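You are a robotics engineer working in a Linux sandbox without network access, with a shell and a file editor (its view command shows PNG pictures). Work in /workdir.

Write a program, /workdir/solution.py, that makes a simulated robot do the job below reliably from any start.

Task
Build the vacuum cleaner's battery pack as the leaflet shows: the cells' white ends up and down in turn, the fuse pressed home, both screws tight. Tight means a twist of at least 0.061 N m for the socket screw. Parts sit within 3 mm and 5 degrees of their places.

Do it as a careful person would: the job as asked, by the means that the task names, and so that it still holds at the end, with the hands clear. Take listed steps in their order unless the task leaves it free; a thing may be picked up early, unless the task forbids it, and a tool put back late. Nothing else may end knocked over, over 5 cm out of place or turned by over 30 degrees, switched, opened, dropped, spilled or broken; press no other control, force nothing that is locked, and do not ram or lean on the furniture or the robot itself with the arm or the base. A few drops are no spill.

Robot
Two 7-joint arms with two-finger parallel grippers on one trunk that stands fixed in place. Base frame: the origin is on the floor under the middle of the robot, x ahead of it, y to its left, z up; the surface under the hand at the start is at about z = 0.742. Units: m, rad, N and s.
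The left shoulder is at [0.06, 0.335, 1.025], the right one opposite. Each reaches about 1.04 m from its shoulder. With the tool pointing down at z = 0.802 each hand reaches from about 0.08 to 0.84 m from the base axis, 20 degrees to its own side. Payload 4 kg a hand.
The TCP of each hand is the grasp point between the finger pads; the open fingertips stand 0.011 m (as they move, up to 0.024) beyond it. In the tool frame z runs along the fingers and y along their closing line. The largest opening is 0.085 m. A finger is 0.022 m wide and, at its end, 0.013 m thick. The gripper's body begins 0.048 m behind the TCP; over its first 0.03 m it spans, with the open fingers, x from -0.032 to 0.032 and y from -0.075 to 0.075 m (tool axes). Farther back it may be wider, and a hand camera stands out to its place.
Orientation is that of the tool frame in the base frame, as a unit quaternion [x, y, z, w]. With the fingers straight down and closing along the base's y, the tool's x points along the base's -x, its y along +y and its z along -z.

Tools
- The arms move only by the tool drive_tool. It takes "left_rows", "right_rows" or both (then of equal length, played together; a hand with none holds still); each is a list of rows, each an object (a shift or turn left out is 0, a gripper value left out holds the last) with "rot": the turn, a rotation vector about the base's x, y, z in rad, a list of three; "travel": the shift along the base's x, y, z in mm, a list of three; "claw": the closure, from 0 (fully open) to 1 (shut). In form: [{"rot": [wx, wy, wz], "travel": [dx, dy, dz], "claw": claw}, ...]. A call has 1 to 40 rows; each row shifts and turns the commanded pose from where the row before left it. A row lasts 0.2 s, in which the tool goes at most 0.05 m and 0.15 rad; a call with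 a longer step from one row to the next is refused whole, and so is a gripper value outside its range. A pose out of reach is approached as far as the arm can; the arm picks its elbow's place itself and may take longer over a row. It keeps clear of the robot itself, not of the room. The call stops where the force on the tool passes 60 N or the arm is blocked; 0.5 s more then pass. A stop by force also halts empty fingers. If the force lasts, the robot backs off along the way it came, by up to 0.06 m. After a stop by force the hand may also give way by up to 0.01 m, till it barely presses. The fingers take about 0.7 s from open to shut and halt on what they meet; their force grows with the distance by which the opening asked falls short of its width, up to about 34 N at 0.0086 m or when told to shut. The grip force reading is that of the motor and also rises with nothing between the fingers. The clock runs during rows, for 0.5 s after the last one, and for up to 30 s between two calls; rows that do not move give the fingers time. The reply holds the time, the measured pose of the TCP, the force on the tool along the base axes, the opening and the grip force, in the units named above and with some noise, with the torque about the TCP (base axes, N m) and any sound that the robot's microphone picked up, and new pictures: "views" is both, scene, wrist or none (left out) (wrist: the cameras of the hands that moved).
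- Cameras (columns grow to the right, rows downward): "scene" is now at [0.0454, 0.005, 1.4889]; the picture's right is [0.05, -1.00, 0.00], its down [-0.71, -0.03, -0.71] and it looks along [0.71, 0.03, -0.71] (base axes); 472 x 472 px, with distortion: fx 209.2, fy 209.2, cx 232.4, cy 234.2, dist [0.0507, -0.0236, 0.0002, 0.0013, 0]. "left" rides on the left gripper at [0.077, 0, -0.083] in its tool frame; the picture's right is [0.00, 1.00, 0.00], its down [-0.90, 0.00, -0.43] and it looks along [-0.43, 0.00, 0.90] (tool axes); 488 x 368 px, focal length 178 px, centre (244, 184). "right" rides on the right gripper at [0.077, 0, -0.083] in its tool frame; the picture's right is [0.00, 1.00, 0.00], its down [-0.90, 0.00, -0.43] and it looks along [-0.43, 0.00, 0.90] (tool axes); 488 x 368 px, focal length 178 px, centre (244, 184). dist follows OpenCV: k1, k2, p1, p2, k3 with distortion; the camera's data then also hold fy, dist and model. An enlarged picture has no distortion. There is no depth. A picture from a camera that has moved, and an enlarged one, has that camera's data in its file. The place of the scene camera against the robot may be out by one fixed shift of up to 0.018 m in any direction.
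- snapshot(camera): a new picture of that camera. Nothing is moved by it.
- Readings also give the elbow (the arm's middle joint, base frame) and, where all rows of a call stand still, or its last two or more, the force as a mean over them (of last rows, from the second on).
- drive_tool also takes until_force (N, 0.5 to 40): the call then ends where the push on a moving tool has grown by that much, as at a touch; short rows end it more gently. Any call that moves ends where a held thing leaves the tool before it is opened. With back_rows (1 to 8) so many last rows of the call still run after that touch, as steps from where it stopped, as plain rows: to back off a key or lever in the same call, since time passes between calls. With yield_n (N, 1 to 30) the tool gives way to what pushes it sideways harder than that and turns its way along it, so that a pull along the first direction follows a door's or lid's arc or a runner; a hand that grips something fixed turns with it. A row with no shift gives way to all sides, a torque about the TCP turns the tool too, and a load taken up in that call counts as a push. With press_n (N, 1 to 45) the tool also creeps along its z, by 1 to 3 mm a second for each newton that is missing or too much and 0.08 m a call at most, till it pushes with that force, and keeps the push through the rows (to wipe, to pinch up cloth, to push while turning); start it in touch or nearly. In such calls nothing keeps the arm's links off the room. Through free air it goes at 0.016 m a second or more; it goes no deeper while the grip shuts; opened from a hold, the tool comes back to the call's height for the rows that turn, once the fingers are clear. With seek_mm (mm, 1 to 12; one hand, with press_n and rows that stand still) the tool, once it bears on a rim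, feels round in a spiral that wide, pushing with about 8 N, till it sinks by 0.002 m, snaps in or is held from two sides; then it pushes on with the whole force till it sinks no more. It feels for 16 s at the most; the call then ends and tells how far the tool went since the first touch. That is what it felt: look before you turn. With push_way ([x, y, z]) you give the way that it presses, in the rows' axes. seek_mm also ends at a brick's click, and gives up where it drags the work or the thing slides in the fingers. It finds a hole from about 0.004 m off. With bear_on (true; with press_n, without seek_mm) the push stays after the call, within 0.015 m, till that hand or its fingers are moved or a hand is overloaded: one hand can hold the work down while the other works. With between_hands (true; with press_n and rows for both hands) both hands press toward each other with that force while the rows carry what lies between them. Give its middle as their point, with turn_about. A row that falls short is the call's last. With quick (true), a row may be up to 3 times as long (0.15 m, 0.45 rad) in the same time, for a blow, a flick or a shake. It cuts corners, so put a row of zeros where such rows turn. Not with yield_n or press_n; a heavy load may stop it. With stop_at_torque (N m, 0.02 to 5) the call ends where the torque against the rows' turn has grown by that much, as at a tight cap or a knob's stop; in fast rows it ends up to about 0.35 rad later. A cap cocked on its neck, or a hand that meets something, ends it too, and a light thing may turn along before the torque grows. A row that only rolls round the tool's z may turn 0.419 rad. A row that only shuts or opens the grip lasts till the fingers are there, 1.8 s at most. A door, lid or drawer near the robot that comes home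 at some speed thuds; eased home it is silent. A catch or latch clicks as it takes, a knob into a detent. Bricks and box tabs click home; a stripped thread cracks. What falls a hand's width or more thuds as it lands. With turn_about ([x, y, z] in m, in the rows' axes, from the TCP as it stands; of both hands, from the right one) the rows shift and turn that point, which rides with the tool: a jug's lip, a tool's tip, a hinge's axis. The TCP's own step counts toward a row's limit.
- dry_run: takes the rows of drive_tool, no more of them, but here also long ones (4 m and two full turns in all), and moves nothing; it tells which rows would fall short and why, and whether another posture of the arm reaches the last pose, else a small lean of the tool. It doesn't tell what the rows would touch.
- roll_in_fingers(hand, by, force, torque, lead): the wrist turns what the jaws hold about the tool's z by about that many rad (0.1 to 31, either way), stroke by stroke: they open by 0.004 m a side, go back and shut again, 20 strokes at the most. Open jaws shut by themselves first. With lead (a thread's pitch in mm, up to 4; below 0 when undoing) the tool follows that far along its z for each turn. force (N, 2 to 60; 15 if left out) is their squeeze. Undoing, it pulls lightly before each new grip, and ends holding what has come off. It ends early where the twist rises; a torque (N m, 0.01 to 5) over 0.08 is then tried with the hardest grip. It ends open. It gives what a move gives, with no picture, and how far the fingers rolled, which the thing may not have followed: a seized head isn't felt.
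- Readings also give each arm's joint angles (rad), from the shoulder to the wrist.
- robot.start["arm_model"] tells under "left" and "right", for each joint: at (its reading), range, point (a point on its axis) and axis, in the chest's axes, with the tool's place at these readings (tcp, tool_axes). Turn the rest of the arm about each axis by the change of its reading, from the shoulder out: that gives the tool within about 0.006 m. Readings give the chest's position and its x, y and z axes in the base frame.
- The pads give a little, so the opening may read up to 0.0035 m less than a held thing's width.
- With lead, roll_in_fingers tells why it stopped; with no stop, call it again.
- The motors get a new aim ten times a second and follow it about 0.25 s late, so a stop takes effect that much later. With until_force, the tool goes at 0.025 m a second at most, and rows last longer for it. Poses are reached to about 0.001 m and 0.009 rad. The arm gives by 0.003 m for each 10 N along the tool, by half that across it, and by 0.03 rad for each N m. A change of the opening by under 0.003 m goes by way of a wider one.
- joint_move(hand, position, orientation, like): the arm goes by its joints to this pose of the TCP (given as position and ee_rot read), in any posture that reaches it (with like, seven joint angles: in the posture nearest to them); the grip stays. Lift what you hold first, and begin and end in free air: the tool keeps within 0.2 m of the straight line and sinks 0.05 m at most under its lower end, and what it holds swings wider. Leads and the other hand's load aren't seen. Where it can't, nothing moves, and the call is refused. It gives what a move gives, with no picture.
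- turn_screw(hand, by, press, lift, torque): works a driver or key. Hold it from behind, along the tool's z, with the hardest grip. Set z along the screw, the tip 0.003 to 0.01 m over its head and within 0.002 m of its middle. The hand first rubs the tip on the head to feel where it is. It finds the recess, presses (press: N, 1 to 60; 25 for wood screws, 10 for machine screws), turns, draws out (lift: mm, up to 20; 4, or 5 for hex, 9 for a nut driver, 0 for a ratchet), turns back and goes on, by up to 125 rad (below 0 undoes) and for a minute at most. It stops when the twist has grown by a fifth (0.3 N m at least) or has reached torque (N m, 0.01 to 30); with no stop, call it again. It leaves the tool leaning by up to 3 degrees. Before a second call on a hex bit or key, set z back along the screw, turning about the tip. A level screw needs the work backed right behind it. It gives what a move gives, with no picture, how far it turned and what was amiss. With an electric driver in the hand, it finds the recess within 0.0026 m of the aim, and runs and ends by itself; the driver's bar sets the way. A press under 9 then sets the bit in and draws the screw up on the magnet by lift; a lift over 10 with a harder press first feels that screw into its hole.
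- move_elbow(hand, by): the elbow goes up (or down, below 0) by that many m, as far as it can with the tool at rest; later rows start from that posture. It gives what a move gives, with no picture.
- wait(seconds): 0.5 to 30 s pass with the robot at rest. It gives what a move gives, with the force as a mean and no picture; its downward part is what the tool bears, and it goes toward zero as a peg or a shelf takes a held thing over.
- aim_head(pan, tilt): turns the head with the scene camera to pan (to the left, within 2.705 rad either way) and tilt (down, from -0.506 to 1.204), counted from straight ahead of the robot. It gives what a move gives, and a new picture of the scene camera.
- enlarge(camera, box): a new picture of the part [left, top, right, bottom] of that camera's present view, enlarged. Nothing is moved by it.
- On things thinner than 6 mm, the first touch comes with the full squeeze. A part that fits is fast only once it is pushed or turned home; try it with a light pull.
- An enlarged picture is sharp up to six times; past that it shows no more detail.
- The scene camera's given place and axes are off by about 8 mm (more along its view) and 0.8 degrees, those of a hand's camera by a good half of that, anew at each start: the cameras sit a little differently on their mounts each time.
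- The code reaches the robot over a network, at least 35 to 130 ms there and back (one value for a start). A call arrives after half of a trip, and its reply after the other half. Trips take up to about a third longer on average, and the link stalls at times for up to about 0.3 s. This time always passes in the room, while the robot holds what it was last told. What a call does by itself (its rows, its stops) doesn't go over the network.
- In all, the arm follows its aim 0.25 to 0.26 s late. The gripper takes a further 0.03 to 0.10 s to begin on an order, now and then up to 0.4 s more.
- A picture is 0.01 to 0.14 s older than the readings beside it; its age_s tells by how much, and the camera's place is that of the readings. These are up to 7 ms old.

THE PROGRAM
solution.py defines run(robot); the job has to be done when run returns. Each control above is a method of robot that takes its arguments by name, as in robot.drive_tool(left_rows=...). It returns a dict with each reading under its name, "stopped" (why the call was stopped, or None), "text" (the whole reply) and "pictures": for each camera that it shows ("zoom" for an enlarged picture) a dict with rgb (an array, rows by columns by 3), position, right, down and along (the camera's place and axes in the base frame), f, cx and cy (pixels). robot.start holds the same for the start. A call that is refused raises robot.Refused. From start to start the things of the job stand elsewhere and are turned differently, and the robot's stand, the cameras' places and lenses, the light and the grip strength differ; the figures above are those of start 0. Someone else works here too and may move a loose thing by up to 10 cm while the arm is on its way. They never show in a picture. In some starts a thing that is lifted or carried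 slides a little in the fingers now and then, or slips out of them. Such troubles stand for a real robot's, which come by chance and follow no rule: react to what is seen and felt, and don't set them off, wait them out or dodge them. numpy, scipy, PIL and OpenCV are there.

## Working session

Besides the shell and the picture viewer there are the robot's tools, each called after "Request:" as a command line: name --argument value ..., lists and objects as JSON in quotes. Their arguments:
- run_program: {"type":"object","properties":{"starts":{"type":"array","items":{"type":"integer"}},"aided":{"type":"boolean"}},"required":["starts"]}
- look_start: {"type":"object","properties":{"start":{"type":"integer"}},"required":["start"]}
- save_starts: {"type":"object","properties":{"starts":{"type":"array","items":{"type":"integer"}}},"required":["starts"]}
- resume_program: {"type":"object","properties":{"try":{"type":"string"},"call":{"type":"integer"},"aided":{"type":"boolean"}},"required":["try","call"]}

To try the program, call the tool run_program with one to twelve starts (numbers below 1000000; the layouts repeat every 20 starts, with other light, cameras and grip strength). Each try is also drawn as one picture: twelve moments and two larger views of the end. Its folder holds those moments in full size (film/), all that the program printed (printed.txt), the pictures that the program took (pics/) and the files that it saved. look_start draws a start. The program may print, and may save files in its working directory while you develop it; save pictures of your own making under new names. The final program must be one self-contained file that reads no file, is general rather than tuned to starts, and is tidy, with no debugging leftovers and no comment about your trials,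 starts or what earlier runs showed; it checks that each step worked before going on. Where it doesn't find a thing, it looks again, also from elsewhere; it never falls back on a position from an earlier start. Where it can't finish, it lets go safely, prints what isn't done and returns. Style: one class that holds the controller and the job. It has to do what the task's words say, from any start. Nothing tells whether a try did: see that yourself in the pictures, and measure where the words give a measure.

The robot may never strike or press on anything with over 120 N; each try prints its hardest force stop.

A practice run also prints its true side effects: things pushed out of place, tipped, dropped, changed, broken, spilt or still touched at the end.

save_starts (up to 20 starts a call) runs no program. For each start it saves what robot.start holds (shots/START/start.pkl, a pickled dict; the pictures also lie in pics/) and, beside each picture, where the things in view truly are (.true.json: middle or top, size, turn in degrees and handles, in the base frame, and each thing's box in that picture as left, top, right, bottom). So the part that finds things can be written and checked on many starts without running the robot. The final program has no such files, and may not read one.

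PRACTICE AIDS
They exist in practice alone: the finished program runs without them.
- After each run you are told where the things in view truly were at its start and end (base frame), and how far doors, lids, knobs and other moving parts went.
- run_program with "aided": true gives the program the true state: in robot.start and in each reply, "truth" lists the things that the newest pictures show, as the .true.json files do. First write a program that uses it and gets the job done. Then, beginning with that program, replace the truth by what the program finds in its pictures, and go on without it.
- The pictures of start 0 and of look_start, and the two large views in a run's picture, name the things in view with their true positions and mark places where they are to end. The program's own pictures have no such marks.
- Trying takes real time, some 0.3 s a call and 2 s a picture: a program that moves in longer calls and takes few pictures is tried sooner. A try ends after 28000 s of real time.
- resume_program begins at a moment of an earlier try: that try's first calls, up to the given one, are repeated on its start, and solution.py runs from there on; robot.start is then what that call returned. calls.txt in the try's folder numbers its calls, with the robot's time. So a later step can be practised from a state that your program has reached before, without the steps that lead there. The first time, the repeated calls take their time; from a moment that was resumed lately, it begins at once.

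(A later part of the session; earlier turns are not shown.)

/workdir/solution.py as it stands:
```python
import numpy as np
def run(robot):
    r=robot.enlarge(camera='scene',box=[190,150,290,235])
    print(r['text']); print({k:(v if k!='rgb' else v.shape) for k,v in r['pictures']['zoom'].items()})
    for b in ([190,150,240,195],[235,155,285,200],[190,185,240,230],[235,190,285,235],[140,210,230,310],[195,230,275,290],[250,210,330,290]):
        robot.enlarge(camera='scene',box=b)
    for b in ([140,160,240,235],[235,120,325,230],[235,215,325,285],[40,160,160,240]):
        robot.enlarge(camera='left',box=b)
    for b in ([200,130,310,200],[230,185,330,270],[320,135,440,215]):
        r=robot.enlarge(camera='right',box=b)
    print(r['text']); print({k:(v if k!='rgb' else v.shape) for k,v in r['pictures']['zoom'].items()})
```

Request:
run_program --starts '[0]' --aided true

```text
start 0: the program ran to its end; ended at 2 s after 15 calls; force stops 0; side effects: none; picture: runs/003_start0/film.png
truly, at the start (base frame, m): lower cell carrier middle [0.44, 0.271, 0.748], turned -112.0 degrees; pack cell middle [0.55, -0.12, 0.755], turned -86.0 degrees; pack cell middle [0.552, -0.153, 0.755], turned -86.0 degrees; pack cell middle [0.554, -0.186, 0.755], turned -86.0 degrees; pack cell middle [0.557, -0.219, 0.755], turned -86.0 degrees; pack cell middle [0.559, -0.252, 0.755], turned -86.0 degrees; pack cell middle [0.561, -0.285, 0.755], turned -86.0 degrees; upper cell carrier middle [0.515, 0.274, 0.75], turned -94.0 degrees; protection board middle [0.612, 0.341, 0.756], turned -34.0 degrees; pack hood middle [0.745, 0.303, 0.787], turned 74.0 degrees; pack fuse middle [0.742, -0.047, 0.744], turned 105.0 degrees; hex screwdriver middle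 [0.704, -0.202, 0.823], turned -101.0 degrees; new cell tray middle [0.556, -0.203, 0.747], turned -86.0 degrees; screwdriver stand middle [0.704, -0.203, 0.765], turned -101.0 degrees; screw block middle [0.655, -0.095, 0.748], turned -90.0 degrees; pack base middle [0.545, 0.062, 0.79], turned -90.0 degrees
truly, at the end (base frame, m): lower cell carrier middle [0.44, 0.271, 0.748], turned -112.0 degrees; pack cell middle [0.55, -0.12, 0.755], turned -86.0 degrees; pack cell middle [0.552, -0.153, 0.755], turned -86.0 degrees; pack cell middle [0.554, -0.186, 0.755], turned -86.0 degrees; pack cell middle [0.557, -0.219, 0.755], turned -86.0 degrees; pack cell middle [0.559, -0.252, 0.755], turned -86.0 degrees; pack cell middle [0.561, -0.285, 0.755], turned -86.0 degrees; upper cell carrier middle [0.515, 0.274, 0.75], turned -94.0 degrees; protection board middle [0.612, 0.341, 0.756], turned -34.0 degrees; pack hood middle [0.745, 0.303, 0.787], turned 74.0 degrees; pack fuse middle [0.742, -0.047, 0.744], turned 105.0 degrees; socket screw middle [0.682, 0.205, 0.752], turned 70.0 degrees; socket screw middle [0.711, 0.064, 0.752], turned -2.0 degrees; hex screwdriver middle [0.704, -0.202, 0.823], turned -101.0 degrees; new cell tray middle [0.556, -0.203, 0.747], turned -86.0 degrees; screwdriver stand middle [0.704, -0.203, 0.765], turned -101.0 degrees
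4.74 times; it has an f, cx and cy of its own
{'position': array([0.0455, 0.0049, 1.4889]), 'right': array([ 0.0487, -0.9988,  0.    ]), 'down': array([-0.7053, -0.0344, -0.7081]), 'along': array([ 0.7073,  0.0345, -0.7061]), 'f': 990.6, 'cx': 200.6, 'cy': 432.0, 'age_s': 0.019, 'rgb': (472, 472, 3)}
4.07 times; it has an f, cx and cy of its own
{'position': array([ 0.4161, -0.2277,  1.1441]), 'right': array([5.0e-04, 1.0e+00, 1.8e-03]), 'down': array([ 0.9024, -0.0012,  0.431 ]), 'along': array([ 0.431 ,  0.0015, -0.9024]), 'f': 725.8, 'cx': -309.1, 'cy': 220.6, 'age_s': 0.028, 'rgb': (368, 488, 3)}
```

```bash
cd /workdir && ls -R runs/003_start0; cat runs/003_start0/calls.txt; cat runs/003_start0/pics/001*.json
```

```text
runs/003_start0:
calls.txt
film
film.png
pics
printed.txt
solution.py

runs/003_start0/film:
00_0s.png
01_0s.png
02_0s.png
03_0s.png
04_0s.png
05_0s.png
06_2s.png
07_2s.png
08_2s.png
09_2s.png
10_2s.png
11_2s.png

runs/003_start0/pics:
000_left.json
000_left.png
000_right.json
000_right.png
000_scene.json
000_scene.png
001_zoom.json
001_zoom.png
002_zoom.json
002_zoom.png
003_zoom.json
003_zoom.png
004_zoom.json
004_zoom.png
005_zoom.json
005_zoom.png
006_zoom.json
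006_zoom.png
007_zoom.json
007_zoom.png
008_zoom.json
008_zoom.png
009_zoom.json
009_zoom.png
010_zoom.json
010_zoom.png
011_zoom.json
011_zoom.png
012_zoom.json
012_zoom.png
013_zoom.json
013_zoom.png
014_zoom.json
014_zoom.png
015_zoom.json
015_zoom.png
1 0.1 s enlarge
2 0.3 s enlarge
3 0.4 s enlarge
4 0.6 s enlarge
5 0.7 s enlarge
6 0.8 s enlarge
7 0.9 s enlarge
8 1.1 s enlarge
9 1.2 s enlarge
10 1.3 s enlarge
11 1.4 s enlarge
12 1.6 s enlarge
13 1.7 s enlarge
14 1.8 s enlarge
15 1.9 s enlarge
{"position": [0.0455, 0.0049, 1.4889], "right": [0.0487, -0.9988, 0.0], "down": [-0.7053, -0.0344, -0.7081], "along": [0.7073, 0.0345, -0.7061], "f": 990.6, "cx": 200.6, "cy": 432.0, "age_s": 0.019}
```

View /workdir/runs/003_start0/film.png

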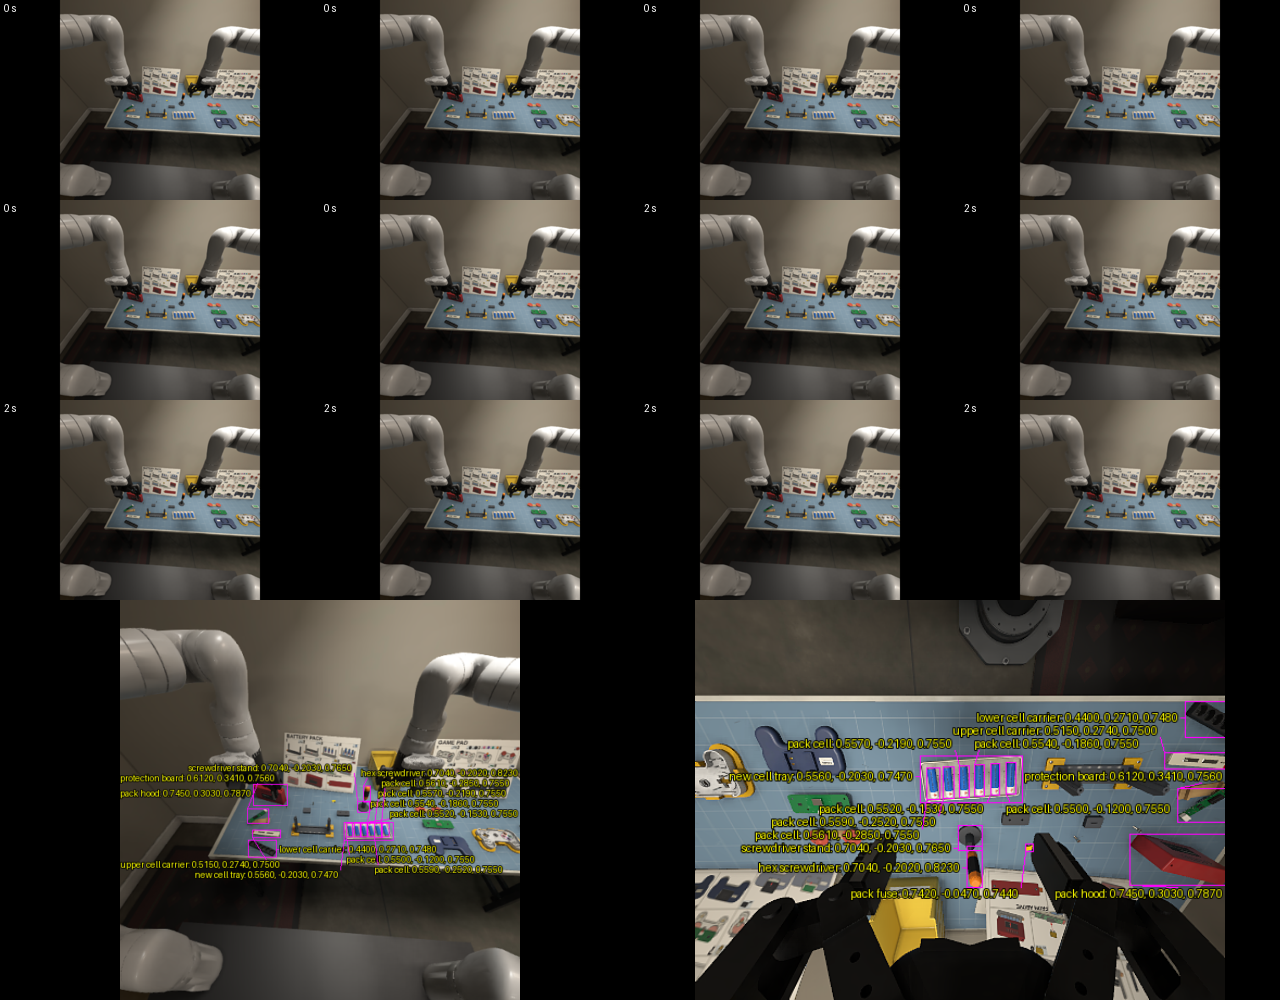

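```bash
cd /workdir && mkdir -p tools tmp && cat > tools/mont.py <<'EOF'
import sys, numpy as np
from PIL import Image, ImageDraw
def mont(files,out,cols=3,scale=1.0,labels=None):
    ims=[Image.open(f).convert('RGB') if isinstance(f,str) else Image.fromarray(f) for f in files]
    ims=[i.resize((int(i.width*scale),int(i.height*scale)),Image.LANCZOS) for i in ims]
    w=max(i.width for i in ims);h=max(i.height for i in ims)
    rows=(len(ims)+cols-1)//cols
    M=Image.new('RGB',(w*cols,h*rows))
    for k,i in enumerate(ims):
        M.paste(i,((k%cols)*w,(k//cols)*h))
        l=labels[k] if labels else (files[k].split('/')[-1] if isinstance(files[k],str) else str(k))
        ImageDraw.Draw(M).text(((k%cols)*w+3,(k//cols)*h+3),l,fill=(255,255,0))
    M.save(out)
if __name__=='__main__':
    mont(sys.argv[4:],sys.argv[1],int(sys.argv[2]),float(sys.argv[3]))
EOF
P=runs/003_start0/pics; python3 tools/mont.py tmp/a.png 2 1.3 $P/00[2-5]_zoom.png;  python3 tools/mont.py tmp/b.png 3 1 $P/00[6-9]_zoom.png $P/01*_zoom.png
```

```text
(no output)
```

View /workdir/tmp/a.png

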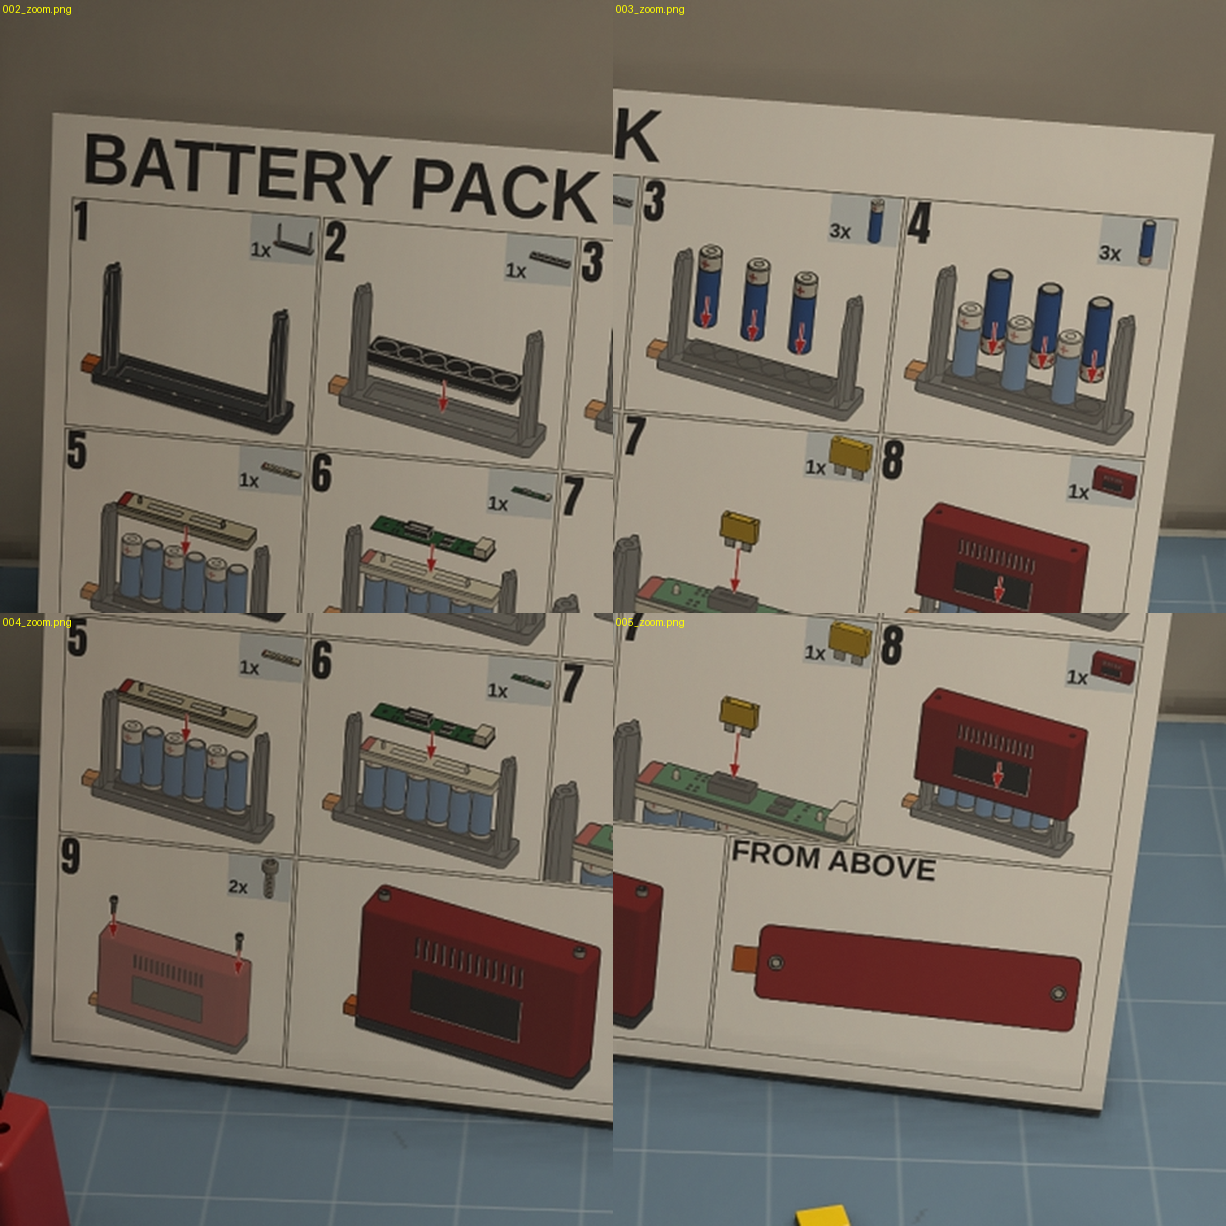

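View /workdir/tmp/b.png

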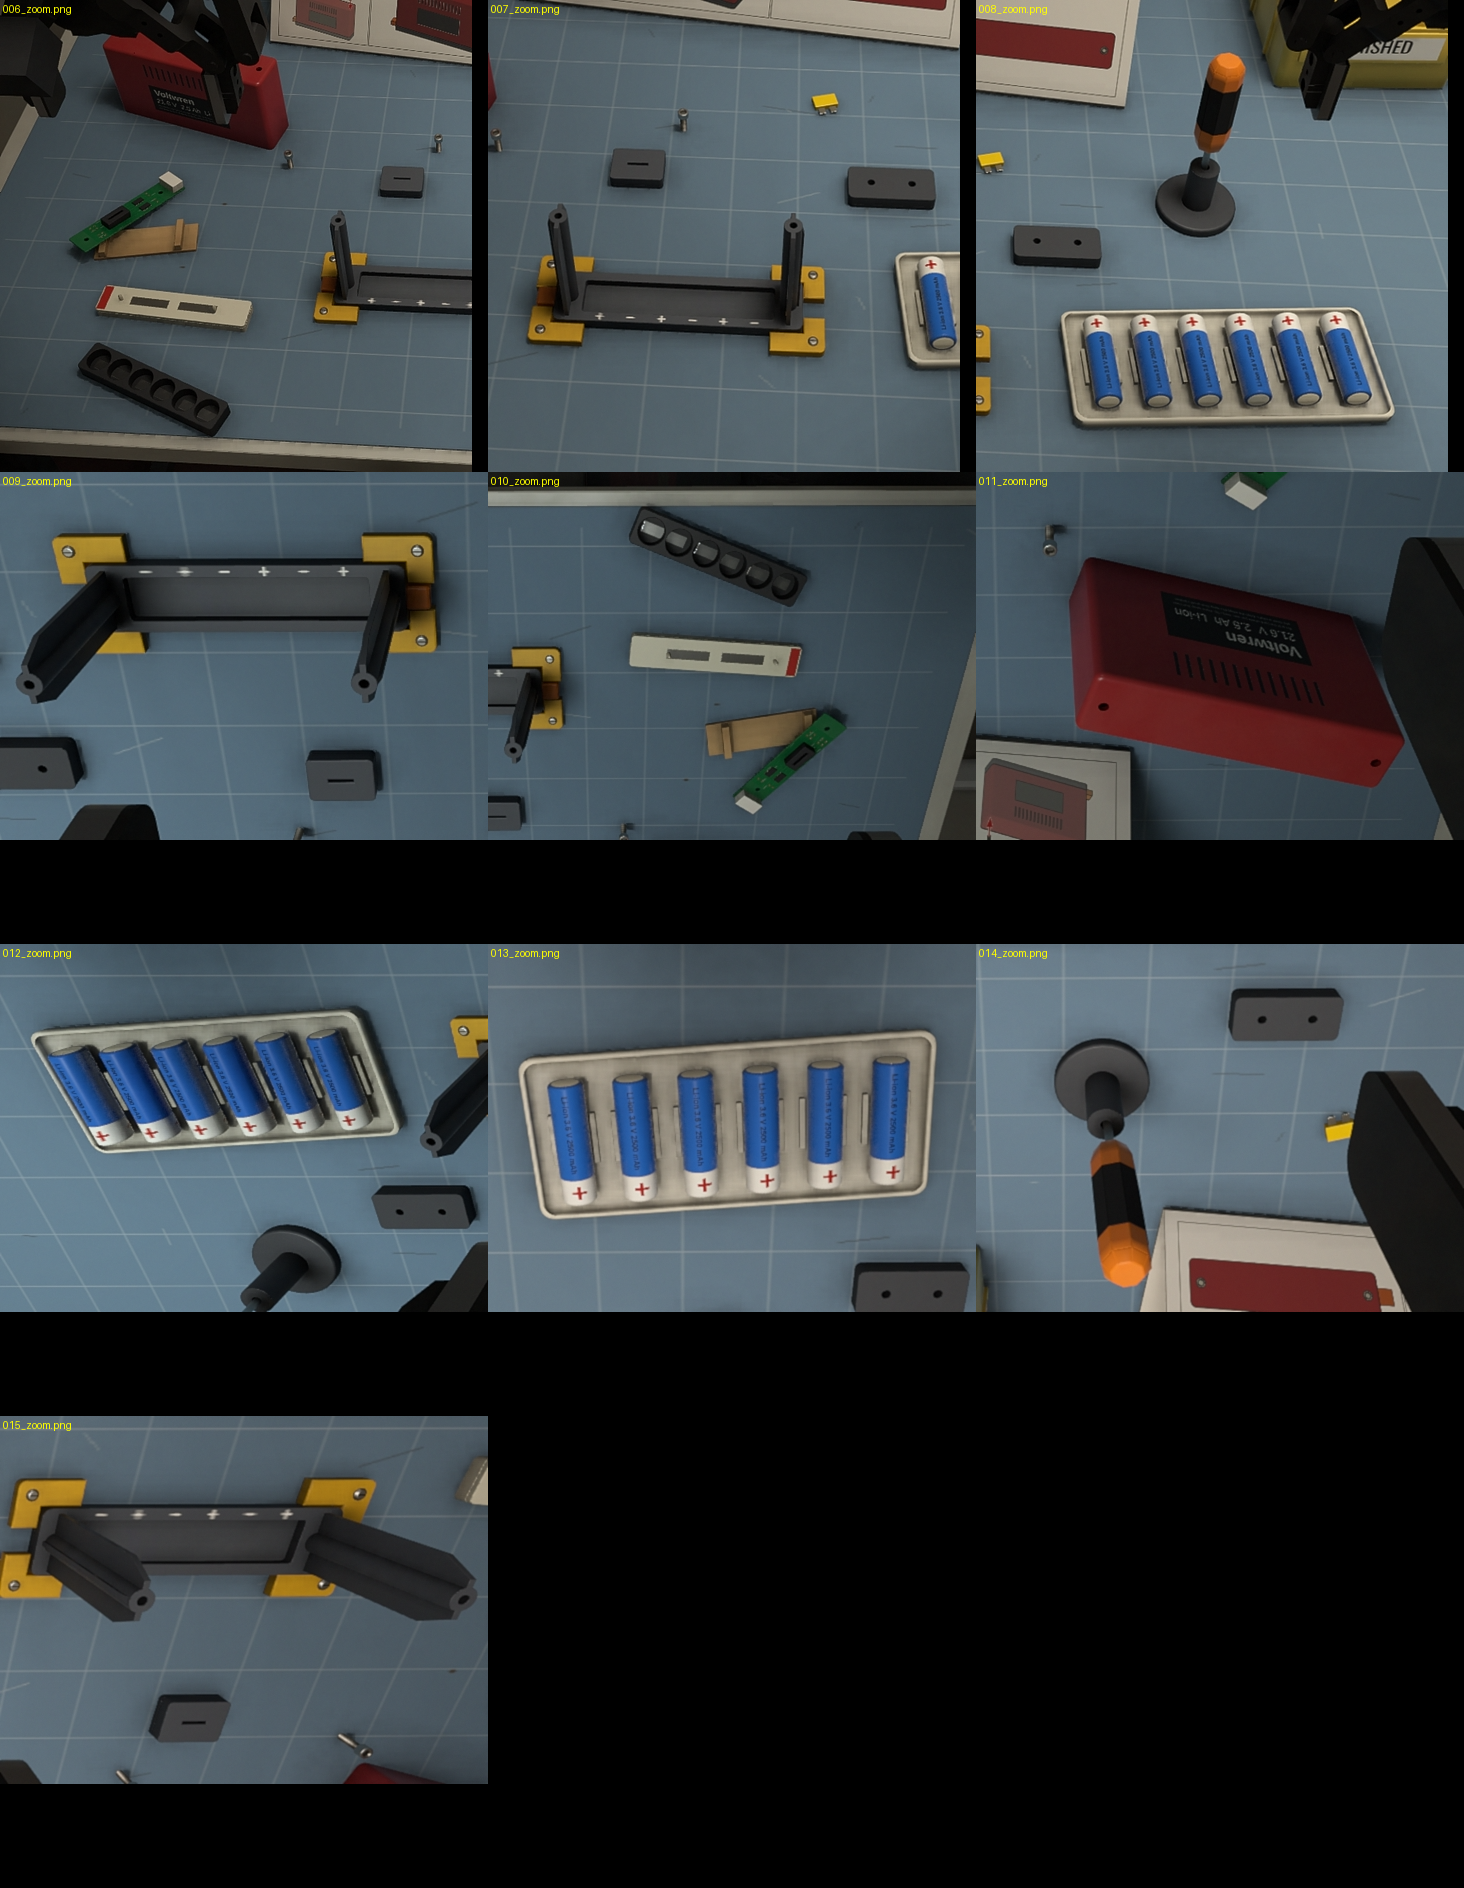

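```bash
cd /workdir && cat > tools/base.py <<'EOF'
import numpy as np, pickle, math, time
from scipy.spatial.transform import Rotation as Rot
DOWN=np.diag([-1.,1,-1])
def rz(a): return Rot.from_rotvec([0,0,a]).as_matrix()
def ry(a): return Rot.from_rotvec([0,a,0]).as_matrix()
def rx(a): return Rot.from_rotvec([a,0,0]).as_matrix()
class B:
    def __init__(s,robot):
        s.robot=robot; s.r=robot.start; s.log=[]
    def pose(s,h): return np.array(s.r[h+'_position']),Rot.from_quat(s.r[h+'_ee_rot']).as_matrix()
    def rows(s,h,p,R,step=0.045,rstep=0.14,claw=None,n=None):
        p0,R0=s.pose(h)
        d=np.array(p)-p0; w=Rot.from_matrix((R0 if R is None else R)@R0.T).as_rotvec()
        n=n or max(1,math.ceil(np.linalg.norm(d)/step),math.ceil(np.linalg.norm(w)/rstep))
        rows=[{'travel':list(d*1000/n),'rot':list(w/n)} for i in range(n)]
        if claw is not None: rows[0]['claw']=claw
        return rows
    def move(s,h,p,R=None,step=0.045,claw=None,**kw):
        s.r=s.robot.drive_tool(**{h+'_rows':s.rows(h,p,R,step,claw=claw)},**kw)
        if s.r['stopped']: print('stopped',s.r['stopped'])
        return s.r
    def both(s,pl,Rl,pr,Rr):
        n=max(len(s.rows('left',pl,Rl)),len(s.rows('right',pr,Rr)))
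        s.r=s.robot.drive_tool(left_rows=s.rows('left',pl,Rl,n=n),right_rows=s.rows('right',pr,Rr,n=n))
        if s.r['stopped']: print('stopped',s.r['stopped'])
    def claw(s,h,c):
        s.r=s.robot.drive_tool(**{h+'_rows':[{'claw':c}]}); return s.r
    def snap(s,cam,tag=''):
        r=s.robot.snapshot(camera=cam); s.log.append((tag,cam,{k:v for k,v in r.items()})); return r
    def zoom(s,cam,box,tag=''):
        r=s.robot.enlarge(camera=cam,box=[int(b) for b in box]); s.log.append((tag,cam,{k:v for k,v in r.items()})); return r
    def save(s): pickle.dump(s.log,open('log.pkl','wb'))
def proj(pic,P):
    d=np.asarray(P)-pic['position']; z=d@pic['along']
    return np.stack([pic['cx']+pic['f']*(d@pic['right'])/z,pic['cy']+pic['f']*(d@pic['down'])/z],-1)
EOF
cat tools/base.py > solution.py; cat >> solution.py <<'EOF'
def run(robot):
    b=B(robot)
    b.both([0.35,0.55,1.1],DOWN,[0.35,-0.55,1.1],DOWN)
    print(b.r['text'])
    b.r=robot.aim_head(pan=0.1,tilt=0.98)
    pic=b.r['pictures']['scene']
    for y in (0.28,-0.12):
        u,v=proj(pic,[0.5,y,0.742])
        b.zoom('scene',[u-62,v-62,u+62,v+62])
    b.both([0.52,0.3,1.05],DOWN,[0.52,-0.15,1.05],DOWN)
    print(b.r['text'])
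    for h in ('left','right'):
        b.snap(h)
        b.zoom(h,[104,10,384,220])
    b.save()
EOF
```

```text
(no output)
```

Request:
run_program --starts '[0,1,2,3,4,5,6,7,8,9]' --aided true

```text
start 0: the program ran to its end; ended at 9 s after 9 calls; force stops 0; side effects: none; picture: runs/004_start0/film.png
truly, at the start (base frame, m): lower cell carrier middle [0.44, 0.271, 0.748], turned -112.0 degrees; pack cell middle [0.55, -0.12, 0.755], turned -86.0 degrees; pack cell middle [0.552, -0.153, 0.755], turned -86.0 degrees; pack cell middle [0.554, -0.186, 0.755], turned -86.0 degrees; pack cell middle [0.557, -0.219, 0.755], turned -86.0 degrees; pack cell middle [0.559, -0.252, 0.755], turned -86.0 degrees; pack cell middle [0.561, -0.285, 0.755], turned -86.0 degrees; upper cell carrier middle [0.515, 0.274, 0.75], turned -94.0 degrees; protection board middle [0.612, 0.341, 0.756], turned -34.0 degrees; pack hood middle [0.745, 0.303, 0.787], turned 74.0 degrees; pack fuse middle [0.742, -0.047, 0.744], turned 105.0 degrees; hex screwdriver middle [0.704, -0.202, 0.823], turned -101.0 degrees; new cell tray middle [0.556, -0.203, 0.747], turned -86.0 degrees; screwdriver stand middle [0.704, -0.203, 0.765], turned -101.0 degrees; screw block middle [0.655, -0.095, 0.748], turned -90.0 degrees; pack base middle [0.545, 0.062, 0.79], turned -90.0 degrees
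truly, at the end (base frame, m): lower cell carrier middle [0.44, 0.271, 0.748], turned -112.0 degrees; pack cell middle [0.55, -0.12, 0.755], turned -86.0 degrees; pack cell middle [0.552, -0.153, 0.755], turned -86.0 degrees; pack cell middle [0.554, -0.186, 0.755], turned -86.0 degrees; pack cell middle [0.557, -0.219, 0.755], turned -86.0 degrees; pack cell middle [0.559, -0.252, 0.755], turned -86.0 degrees; pack cell middle [0.561, -0.285, 0.755], turned -86.0 degrees; upper cell carrier middle [0.515, 0.274, 0.75], turned -94.0 degrees; protection board middle [0.612, 0.341, 0.756], turned -34.0 degrees; pack hood middle [0.745, 0.303, 0.787], turned 74.0 degrees; pack fuse middle [0.742, -0.047, 0.744], turned 105.0 degrees; socket screw middle [0.711, 0.064, 0.752], turned -2.0 degrees; hex screwdriver middle [0.704, -0.202, 0.823], turned -101.0 degrees; board rest middle [0.586, 0.319, 0.748], turned -80.0 degrees; new cell tray middle [0.556, -0.203, 0.747], turned -86.0 degrees; screw block middle [0.655, -0.095, 0.748], turned -90.0 degrees
time_s: 3.5
left_position: [0.3481, 0.5491, 1.1001]
left_ee_rot: [0.0, 1.0, -0.001, 0.001]
left_contact_force: [0.1, -0.2, 1.0]
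left_torque: [0.02, 0.02, 0.02]
left_width: 0.0854
left_finger_force: 0.0
left_joint angles: [-1.597, 0.677, -1.773, 1.532, 0.668, 1.726, 3.033]
left_elbow: [0.041, 0.5878, 1.3582]
right_position: [0.3485, -0.5502, 1.0977]
right_ee_rot: [0.0, 1.0, 0.002, 0.002]
right_contact_force: [1.1, 0.1, 0.9]
right_torque: [-0.01, -0.02, -0.02]
right_width: 0.0852
right_finger_force: 0.1
right_joint angles: [-1.597, 0.686, -1.777, 1.536, 0.675, 1.724, 3.028]
right_elbow: [0.0396, -0.5902, 1.3544]
left joints allow a turn about the tool's z of: [0.349, -6.283]
right joints allow a turn about the tool's z of: [6.283, -0.349]
chest position: [-0.0, 0.0, 1.0249]
chest axes: [[1.0, 0.0, 0.0], [0.0, 1.0, 0.0], [0.0, 0.0, 1.0]]
head pan, tilt: [0.049, 0.784]
time_s: 8.4
left_position: [0.5226, 0.3013, 1.0506]
left_ee_rot: [0.0, 1.0, 0.0, 0.0]
left_contact_force: [-0.1, 0.0, -0.4]
left_torque: [-0.02, 0.0, 0.01]
left_width: 0.0854
left_finger_force: 0.1
left_joint angles: [-0.613, 0.702, -1.332, 1.349, 0.677, 1.59, 2.506]
left_elbow: [0.2727, 0.4903, 1.3514]
right_position: [0.5208, -0.1524, 1.0514]
right_ee_rot: [0.0, 1.0, 0.001, 0.001]
right_contact_force: [-0.4, -0.7, 0.6]
right_torque: [0.01, -0.01, -0.02]
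right_width: 0.0852
right_finger_force: 0.2
right_joint angles: [-0.213, 0.712, -1.21, 1.236, 0.658, 1.6, 2.271]
right_elbow: [0.3221, -0.3965, 1.3451]
left joints allow a turn about the tool's z of: [0.873, -6.283]
right joints allow a turn about the tool's z of: [5.934, -1.047]
chest position: [-0.0, 0.0, 1.0249]
chest axes: [[1.0, 0.0, 0.0], [0.0, 1.0, 0.0], [0.0, 0.0, 1.0]]
head pan, tilt: [0.099, 0.979]

start 1: the program ran to its end; ended at 9 s after 9 calls; force stops 0; side effects: none; picture: runs/004_start1/film.png
truly, at the start (base frame, m): lower cell carrier middle [0.646, 0.372, 0.748], turned -33.0 degrees; pack cell middle [0.49, -0.138, 0.755], turned -81.0 degrees; pack cell middle [0.495, -0.17, 0.755], turned -81.0 degrees; pack cell middle [0.5, -0.203, 0.755], turned -81.0 degrees; pack cell middle [0.505, -0.235, 0.755], turned -81.0 degrees; pack cell middle [0.51, -0.268, 0.755], turned -81.0 degrees; pack cell middle [0.516, -0.301, 0.755], turned -81.0 degrees; upper cell carrier middle [0.46, 0.29, 0.75], turned 94.0 degrees; protection board middle [0.639, 0.174, 0.747], turned 84.0 degrees; pack hood middle [0.723, 0.201, 0.787], turned 78.0 degrees; pack fuse middle [0.63, -0.052, 0.744], turned -121.0 degrees; new cell tray middle [0.503, -0.219, 0.747], turned -81.0 degrees; pack base middle [0.545, 0.012, 0.79], turned -90.0 degrees; hex screwdriver middle [0.67, -0.263, 0.823], turned -78.0 degrees; screw block middle [0.655, -0.145, 0.748], turned -90.0 degrees; board rest middle [0.6, 0.245, 0.748], turned -90.0 degrees
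truly, at the end (base frame, m): lower cell carrier middle [0.646, 0.372, 0.748], turned -33.0 degrees; pack cell middle [0.49, -0.138, 0.755], turned -81.0 degrees; pack cell middle [0.495, -0.17, 0.755], turned -81.0 degrees; pack cell middle [0.5, -0.203, 0.755], turned -81.0 degrees; pack cell middle [0.505, -0.235, 0.755], turned -81.0 degrees; pack cell middle [0.51, -0.268, 0.755], turned -81.0 degrees; pack cell middle [0.516, -0.301, 0.755], turned -81.0 degrees; upper cell carrier middle [0.46, 0.29, 0.75], turned 94.0 degrees; protection board middle [0.639, 0.174, 0.747], turned 84.0 degrees; pack hood middle [0.723, 0.201, 0.787], turned 78.0 degrees; pack fuse middle [0.63, -0.052, 0.744], turned -121.0 degrees; socket screw middle [0.643, -0.015, 0.752], turned 109.0 degrees; socket screw middle [0.466, 0.111, 0.752], turned -21.0 degrees; hex screwdriver middle [0.67, -0.263, 0.823], turned -78.0 degrees; new cell tray middle [0.503, -0.219, 0.747], turned -81.0 degrees; board rest middle [0.6, 0.245, 0.748], turned -90.0 degrees
time_s: 4.6
left_position: [0.3495, 0.549, 1.1004]
left_ee_rot: [0.0, 1.0, -0.001, 0.001]
left_contact_force: [-0.4, 0.5, 0.1]
left_torque: [0.04, 0.01, 0.0]
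left_width: 0.085
left_finger_force: 0.0
left_joint angles: [-1.602, 0.649, -1.737, 1.529, 0.644, 1.703, 3.065]
left_elbow: [0.0383, 0.5773, 1.3619]
right_position: [0.35, -0.5527, 1.1012]
right_ee_rot: [0.001, 1.0, 0.002, 0.001]
right_contact_force: [0.6, -0.2, 0.8]
right_torque: [0.02, -0.02, 0.04]
right_width: 0.0854
right_finger_force: 0.1
right_joint angles: [-1.6, 0.658, -1.74, 1.518, 0.651, 1.714, 3.067]
right_elbow: [0.041, -0.5802, 1.3624]
left joints allow a turn about the tool's z of: [0.349, -6.283]
right joints allow a turn about the tool's z of: [6.283, -0.349]
chest position: [-0.0002, 0.0001, 1.0248]
chest axes: [[1.0, 0.0, 0.0], [0.0, 1.0, 0.0], [0.0, 0.0, 1.0]]
head pan, tilt: [0.017, 1.03]
time_s: 8.6
left_position: [0.5211, 0.2996, 1.0486]
left_ee_rot: [0.0, 1.0, 0.001, -0.001]
left_contact_force: [-0.1, -0.2, -0.3]
left_torque: [-0.01, -0.02, 0.0]
left_width: 0.085
left_finger_force: 0.1
left_joint angles: [-0.613, 0.709, -1.344, 1.356, 0.686, 1.592, 2.494]
left_elbow: [0.2747, 0.4945, 1.3487]
right_position: [0.5194, -0.1488, 1.0469]
right_ee_rot: [0.0, 1.0, -0.001, -0.001]
right_contact_force: [0.1, 0.6, 0.1]
right_torque: [0.02, -0.02, 0.0]
right_width: 0.0854
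right_finger_force: 0.1
right_joint angles: [-0.201, 0.712, -1.196, 1.243, 0.654, 1.59, 2.264]
right_elbow: [0.3213, -0.3916, 1.3464]
left joints allow a turn about the tool's z of: [0.873, -6.283]
right joints allow a turn about the tool's z of: [5.934, -1.047]
chest position: [-0.0002, 0.0001, 1.0248]
chest axes: [[1.0, 0.0, 0.0], [0.0, 1.0, 0.0], [0.0, 0.0, 1.0]]
head pan, tilt: [0.101, 0.981]

start 2: the program ran to its end; ended at 9 s after 9 calls; force stops 0; side effects: none; picture: runs/004_start2/film.png
truly, at the start (base frame, m): lower cell carrier middle [0.356, -0.003, 0.748], turned -47.0 degrees; pack cell middle [0.378, -0.151, 0.755], turned -96.0 degrees; pack cell middle [0.375, -0.184, 0.755], turned -96.0 degrees; pack cell middle [0.372, -0.217, 0.755], turned -96.0 degrees; pack cell middle [0.368, -0.249, 0.755], turned -96.0 degrees; pack cell middle [0.365, -0.282, 0.755], turned -96.0 degrees; pack cell middle [0.361, -0.315, 0.755], turned -96.0 degrees; upper cell carrier middle [0.352, 0.144, 0.75], turned -108.0 degrees; protection board middle [0.582, -0.042, 0.747], turned 137.0 degrees; pack hood middle [0.579, 0.196, 0.787], turned -72.0 degrees; pack fuse middle [0.585, 0.346, 0.744], turned -95.0 degrees; socket screw middle [0.49, 0.031, 0.752], turned 172.0 degrees; hex screwdriver middle [0.639, -0.142, 0.823], turned -78.0 degrees; pack base middle [0.445, 0.012, 0.79], turned -90.0 degrees; screw block middle [0.555, -0.145, 0.748], turned -90.0 degrees; new cell tray middle [0.37, -0.233, 0.747], turned -96.0 degrees
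truly, at the end (base frame, m): lower cell carrier middle [0.356, -0.003, 0.748], turned -47.0 degrees; pack cell middle [0.378, -0.151, 0.755], turned -96.0 degrees; pack cell middle [0.375, -0.184, 0.755], turned -96.0 degrees; pack cell middle [0.372, -0.217, 0.755], turned -96.0 degrees; pack cell middle [0.368, -0.249, 0.755], turned -96.0 degrees; pack cell middle [0.365, -0.282, 0.755], turned -96.0 degrees; pack cell middle [0.361, -0.315, 0.755], turned -96.0 degrees; upper cell carrier middle [0.352, 0.144, 0.75], turned -108.0 degrees; protection board middle [0.582, -0.042, 0.747], turned 137.0 degrees; pack hood middle [0.579, 0.196, 0.787], turned -72.0 degrees; pack fuse middle [0.585, 0.346, 0.744], turned -95.0 degrees; socket screw middle [0.49, 0.031, 0.752], turned 172.0 degrees; socket screw middle [0.646, 0.059, 0.752], turned -172.0 degrees; hex screwdriver middle [0.639, -0.142, 0.823], turned -78.0 degrees; screw block middle [0.555, -0.145, 0.748], turned -90.0 degrees; board rest middle [0.5, 0.245, 0.748], turned -90.0 degrees
time_s: 4.5
left_position: [0.3506, 0.5482, 1.1001]
left_ee_rot: [0.0, 1.0, 0.0, 0.0]
left_contact_force: [0.1, 0.9, -0.5]
left_torque: [0.0, -0.02, -0.02]
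left_width: 0.0851
left_finger_force: 0.1
left_joint angles: [-1.595, 0.648, -1.735, 1.527, 0.644, 1.703, 3.061]
left_elbow: [0.0409, 0.5777, 1.3625]
right_position: [0.3498, -0.5501, 1.0998]
right_ee_rot: [0.0, 1.0, 0.0, 0.001]
right_contact_force: [-0.8, 1.0, 0.5]
right_torque: [-0.02, 0.01, 0.03]
right_width: 0.0853
right_finger_force: 0.0
right_joint angles: [-1.59, 0.681, -1.772, 1.527, 0.675, 1.728, 3.032]
right_elbow: [0.0406, -0.5894, 1.3574]
left joints allow a turn about the tool's z of: [0.349, -6.283]
right joints allow a turn about the tool's z of: [6.283, -0.349]
chest position: [0.0001, -0.0001, 1.0247]
chest axes: [[1.0, 0.0, 0.0], [0.0, 1.0, 0.0], [0.0, 0.0, 1.0]]
head pan, tilt: [-0.099, 1.03]
time_s: 9.1
left_position: [0.5196, 0.3011, 1.0503]
left_ee_rot: [0.0, 1.0, 0.0, 0.0]
left_contact_force: [-0.5, -0.2, -0.2]
left_torque: [0.02, 0.0, 0.01]
left_width: 0.0851
left_finger_force: 0.0
left_joint angles: [-0.621, 0.703, -1.346, 1.36, 0.682, 1.59, 2.498]
left_elbow: [0.2711, 0.4939, 1.3516]
right_position: [0.5193, -0.151, 1.0507]
right_ee_rot: [0.0, 1.0, 0.0, 0.001]
right_contact_force: [0.7, -0.3, -0.1]
right_torque: [0.01, 0.02, -0.02]
right_width: 0.0853
right_finger_force: 0.0
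right_joint angles: [-0.211, 0.709, -1.208, 1.241, 0.656, 1.595, 2.267]
right_elbow: [0.3228, -0.3955, 1.3469]
left joints allow a turn about the tool's z of: [0.873, -6.283]
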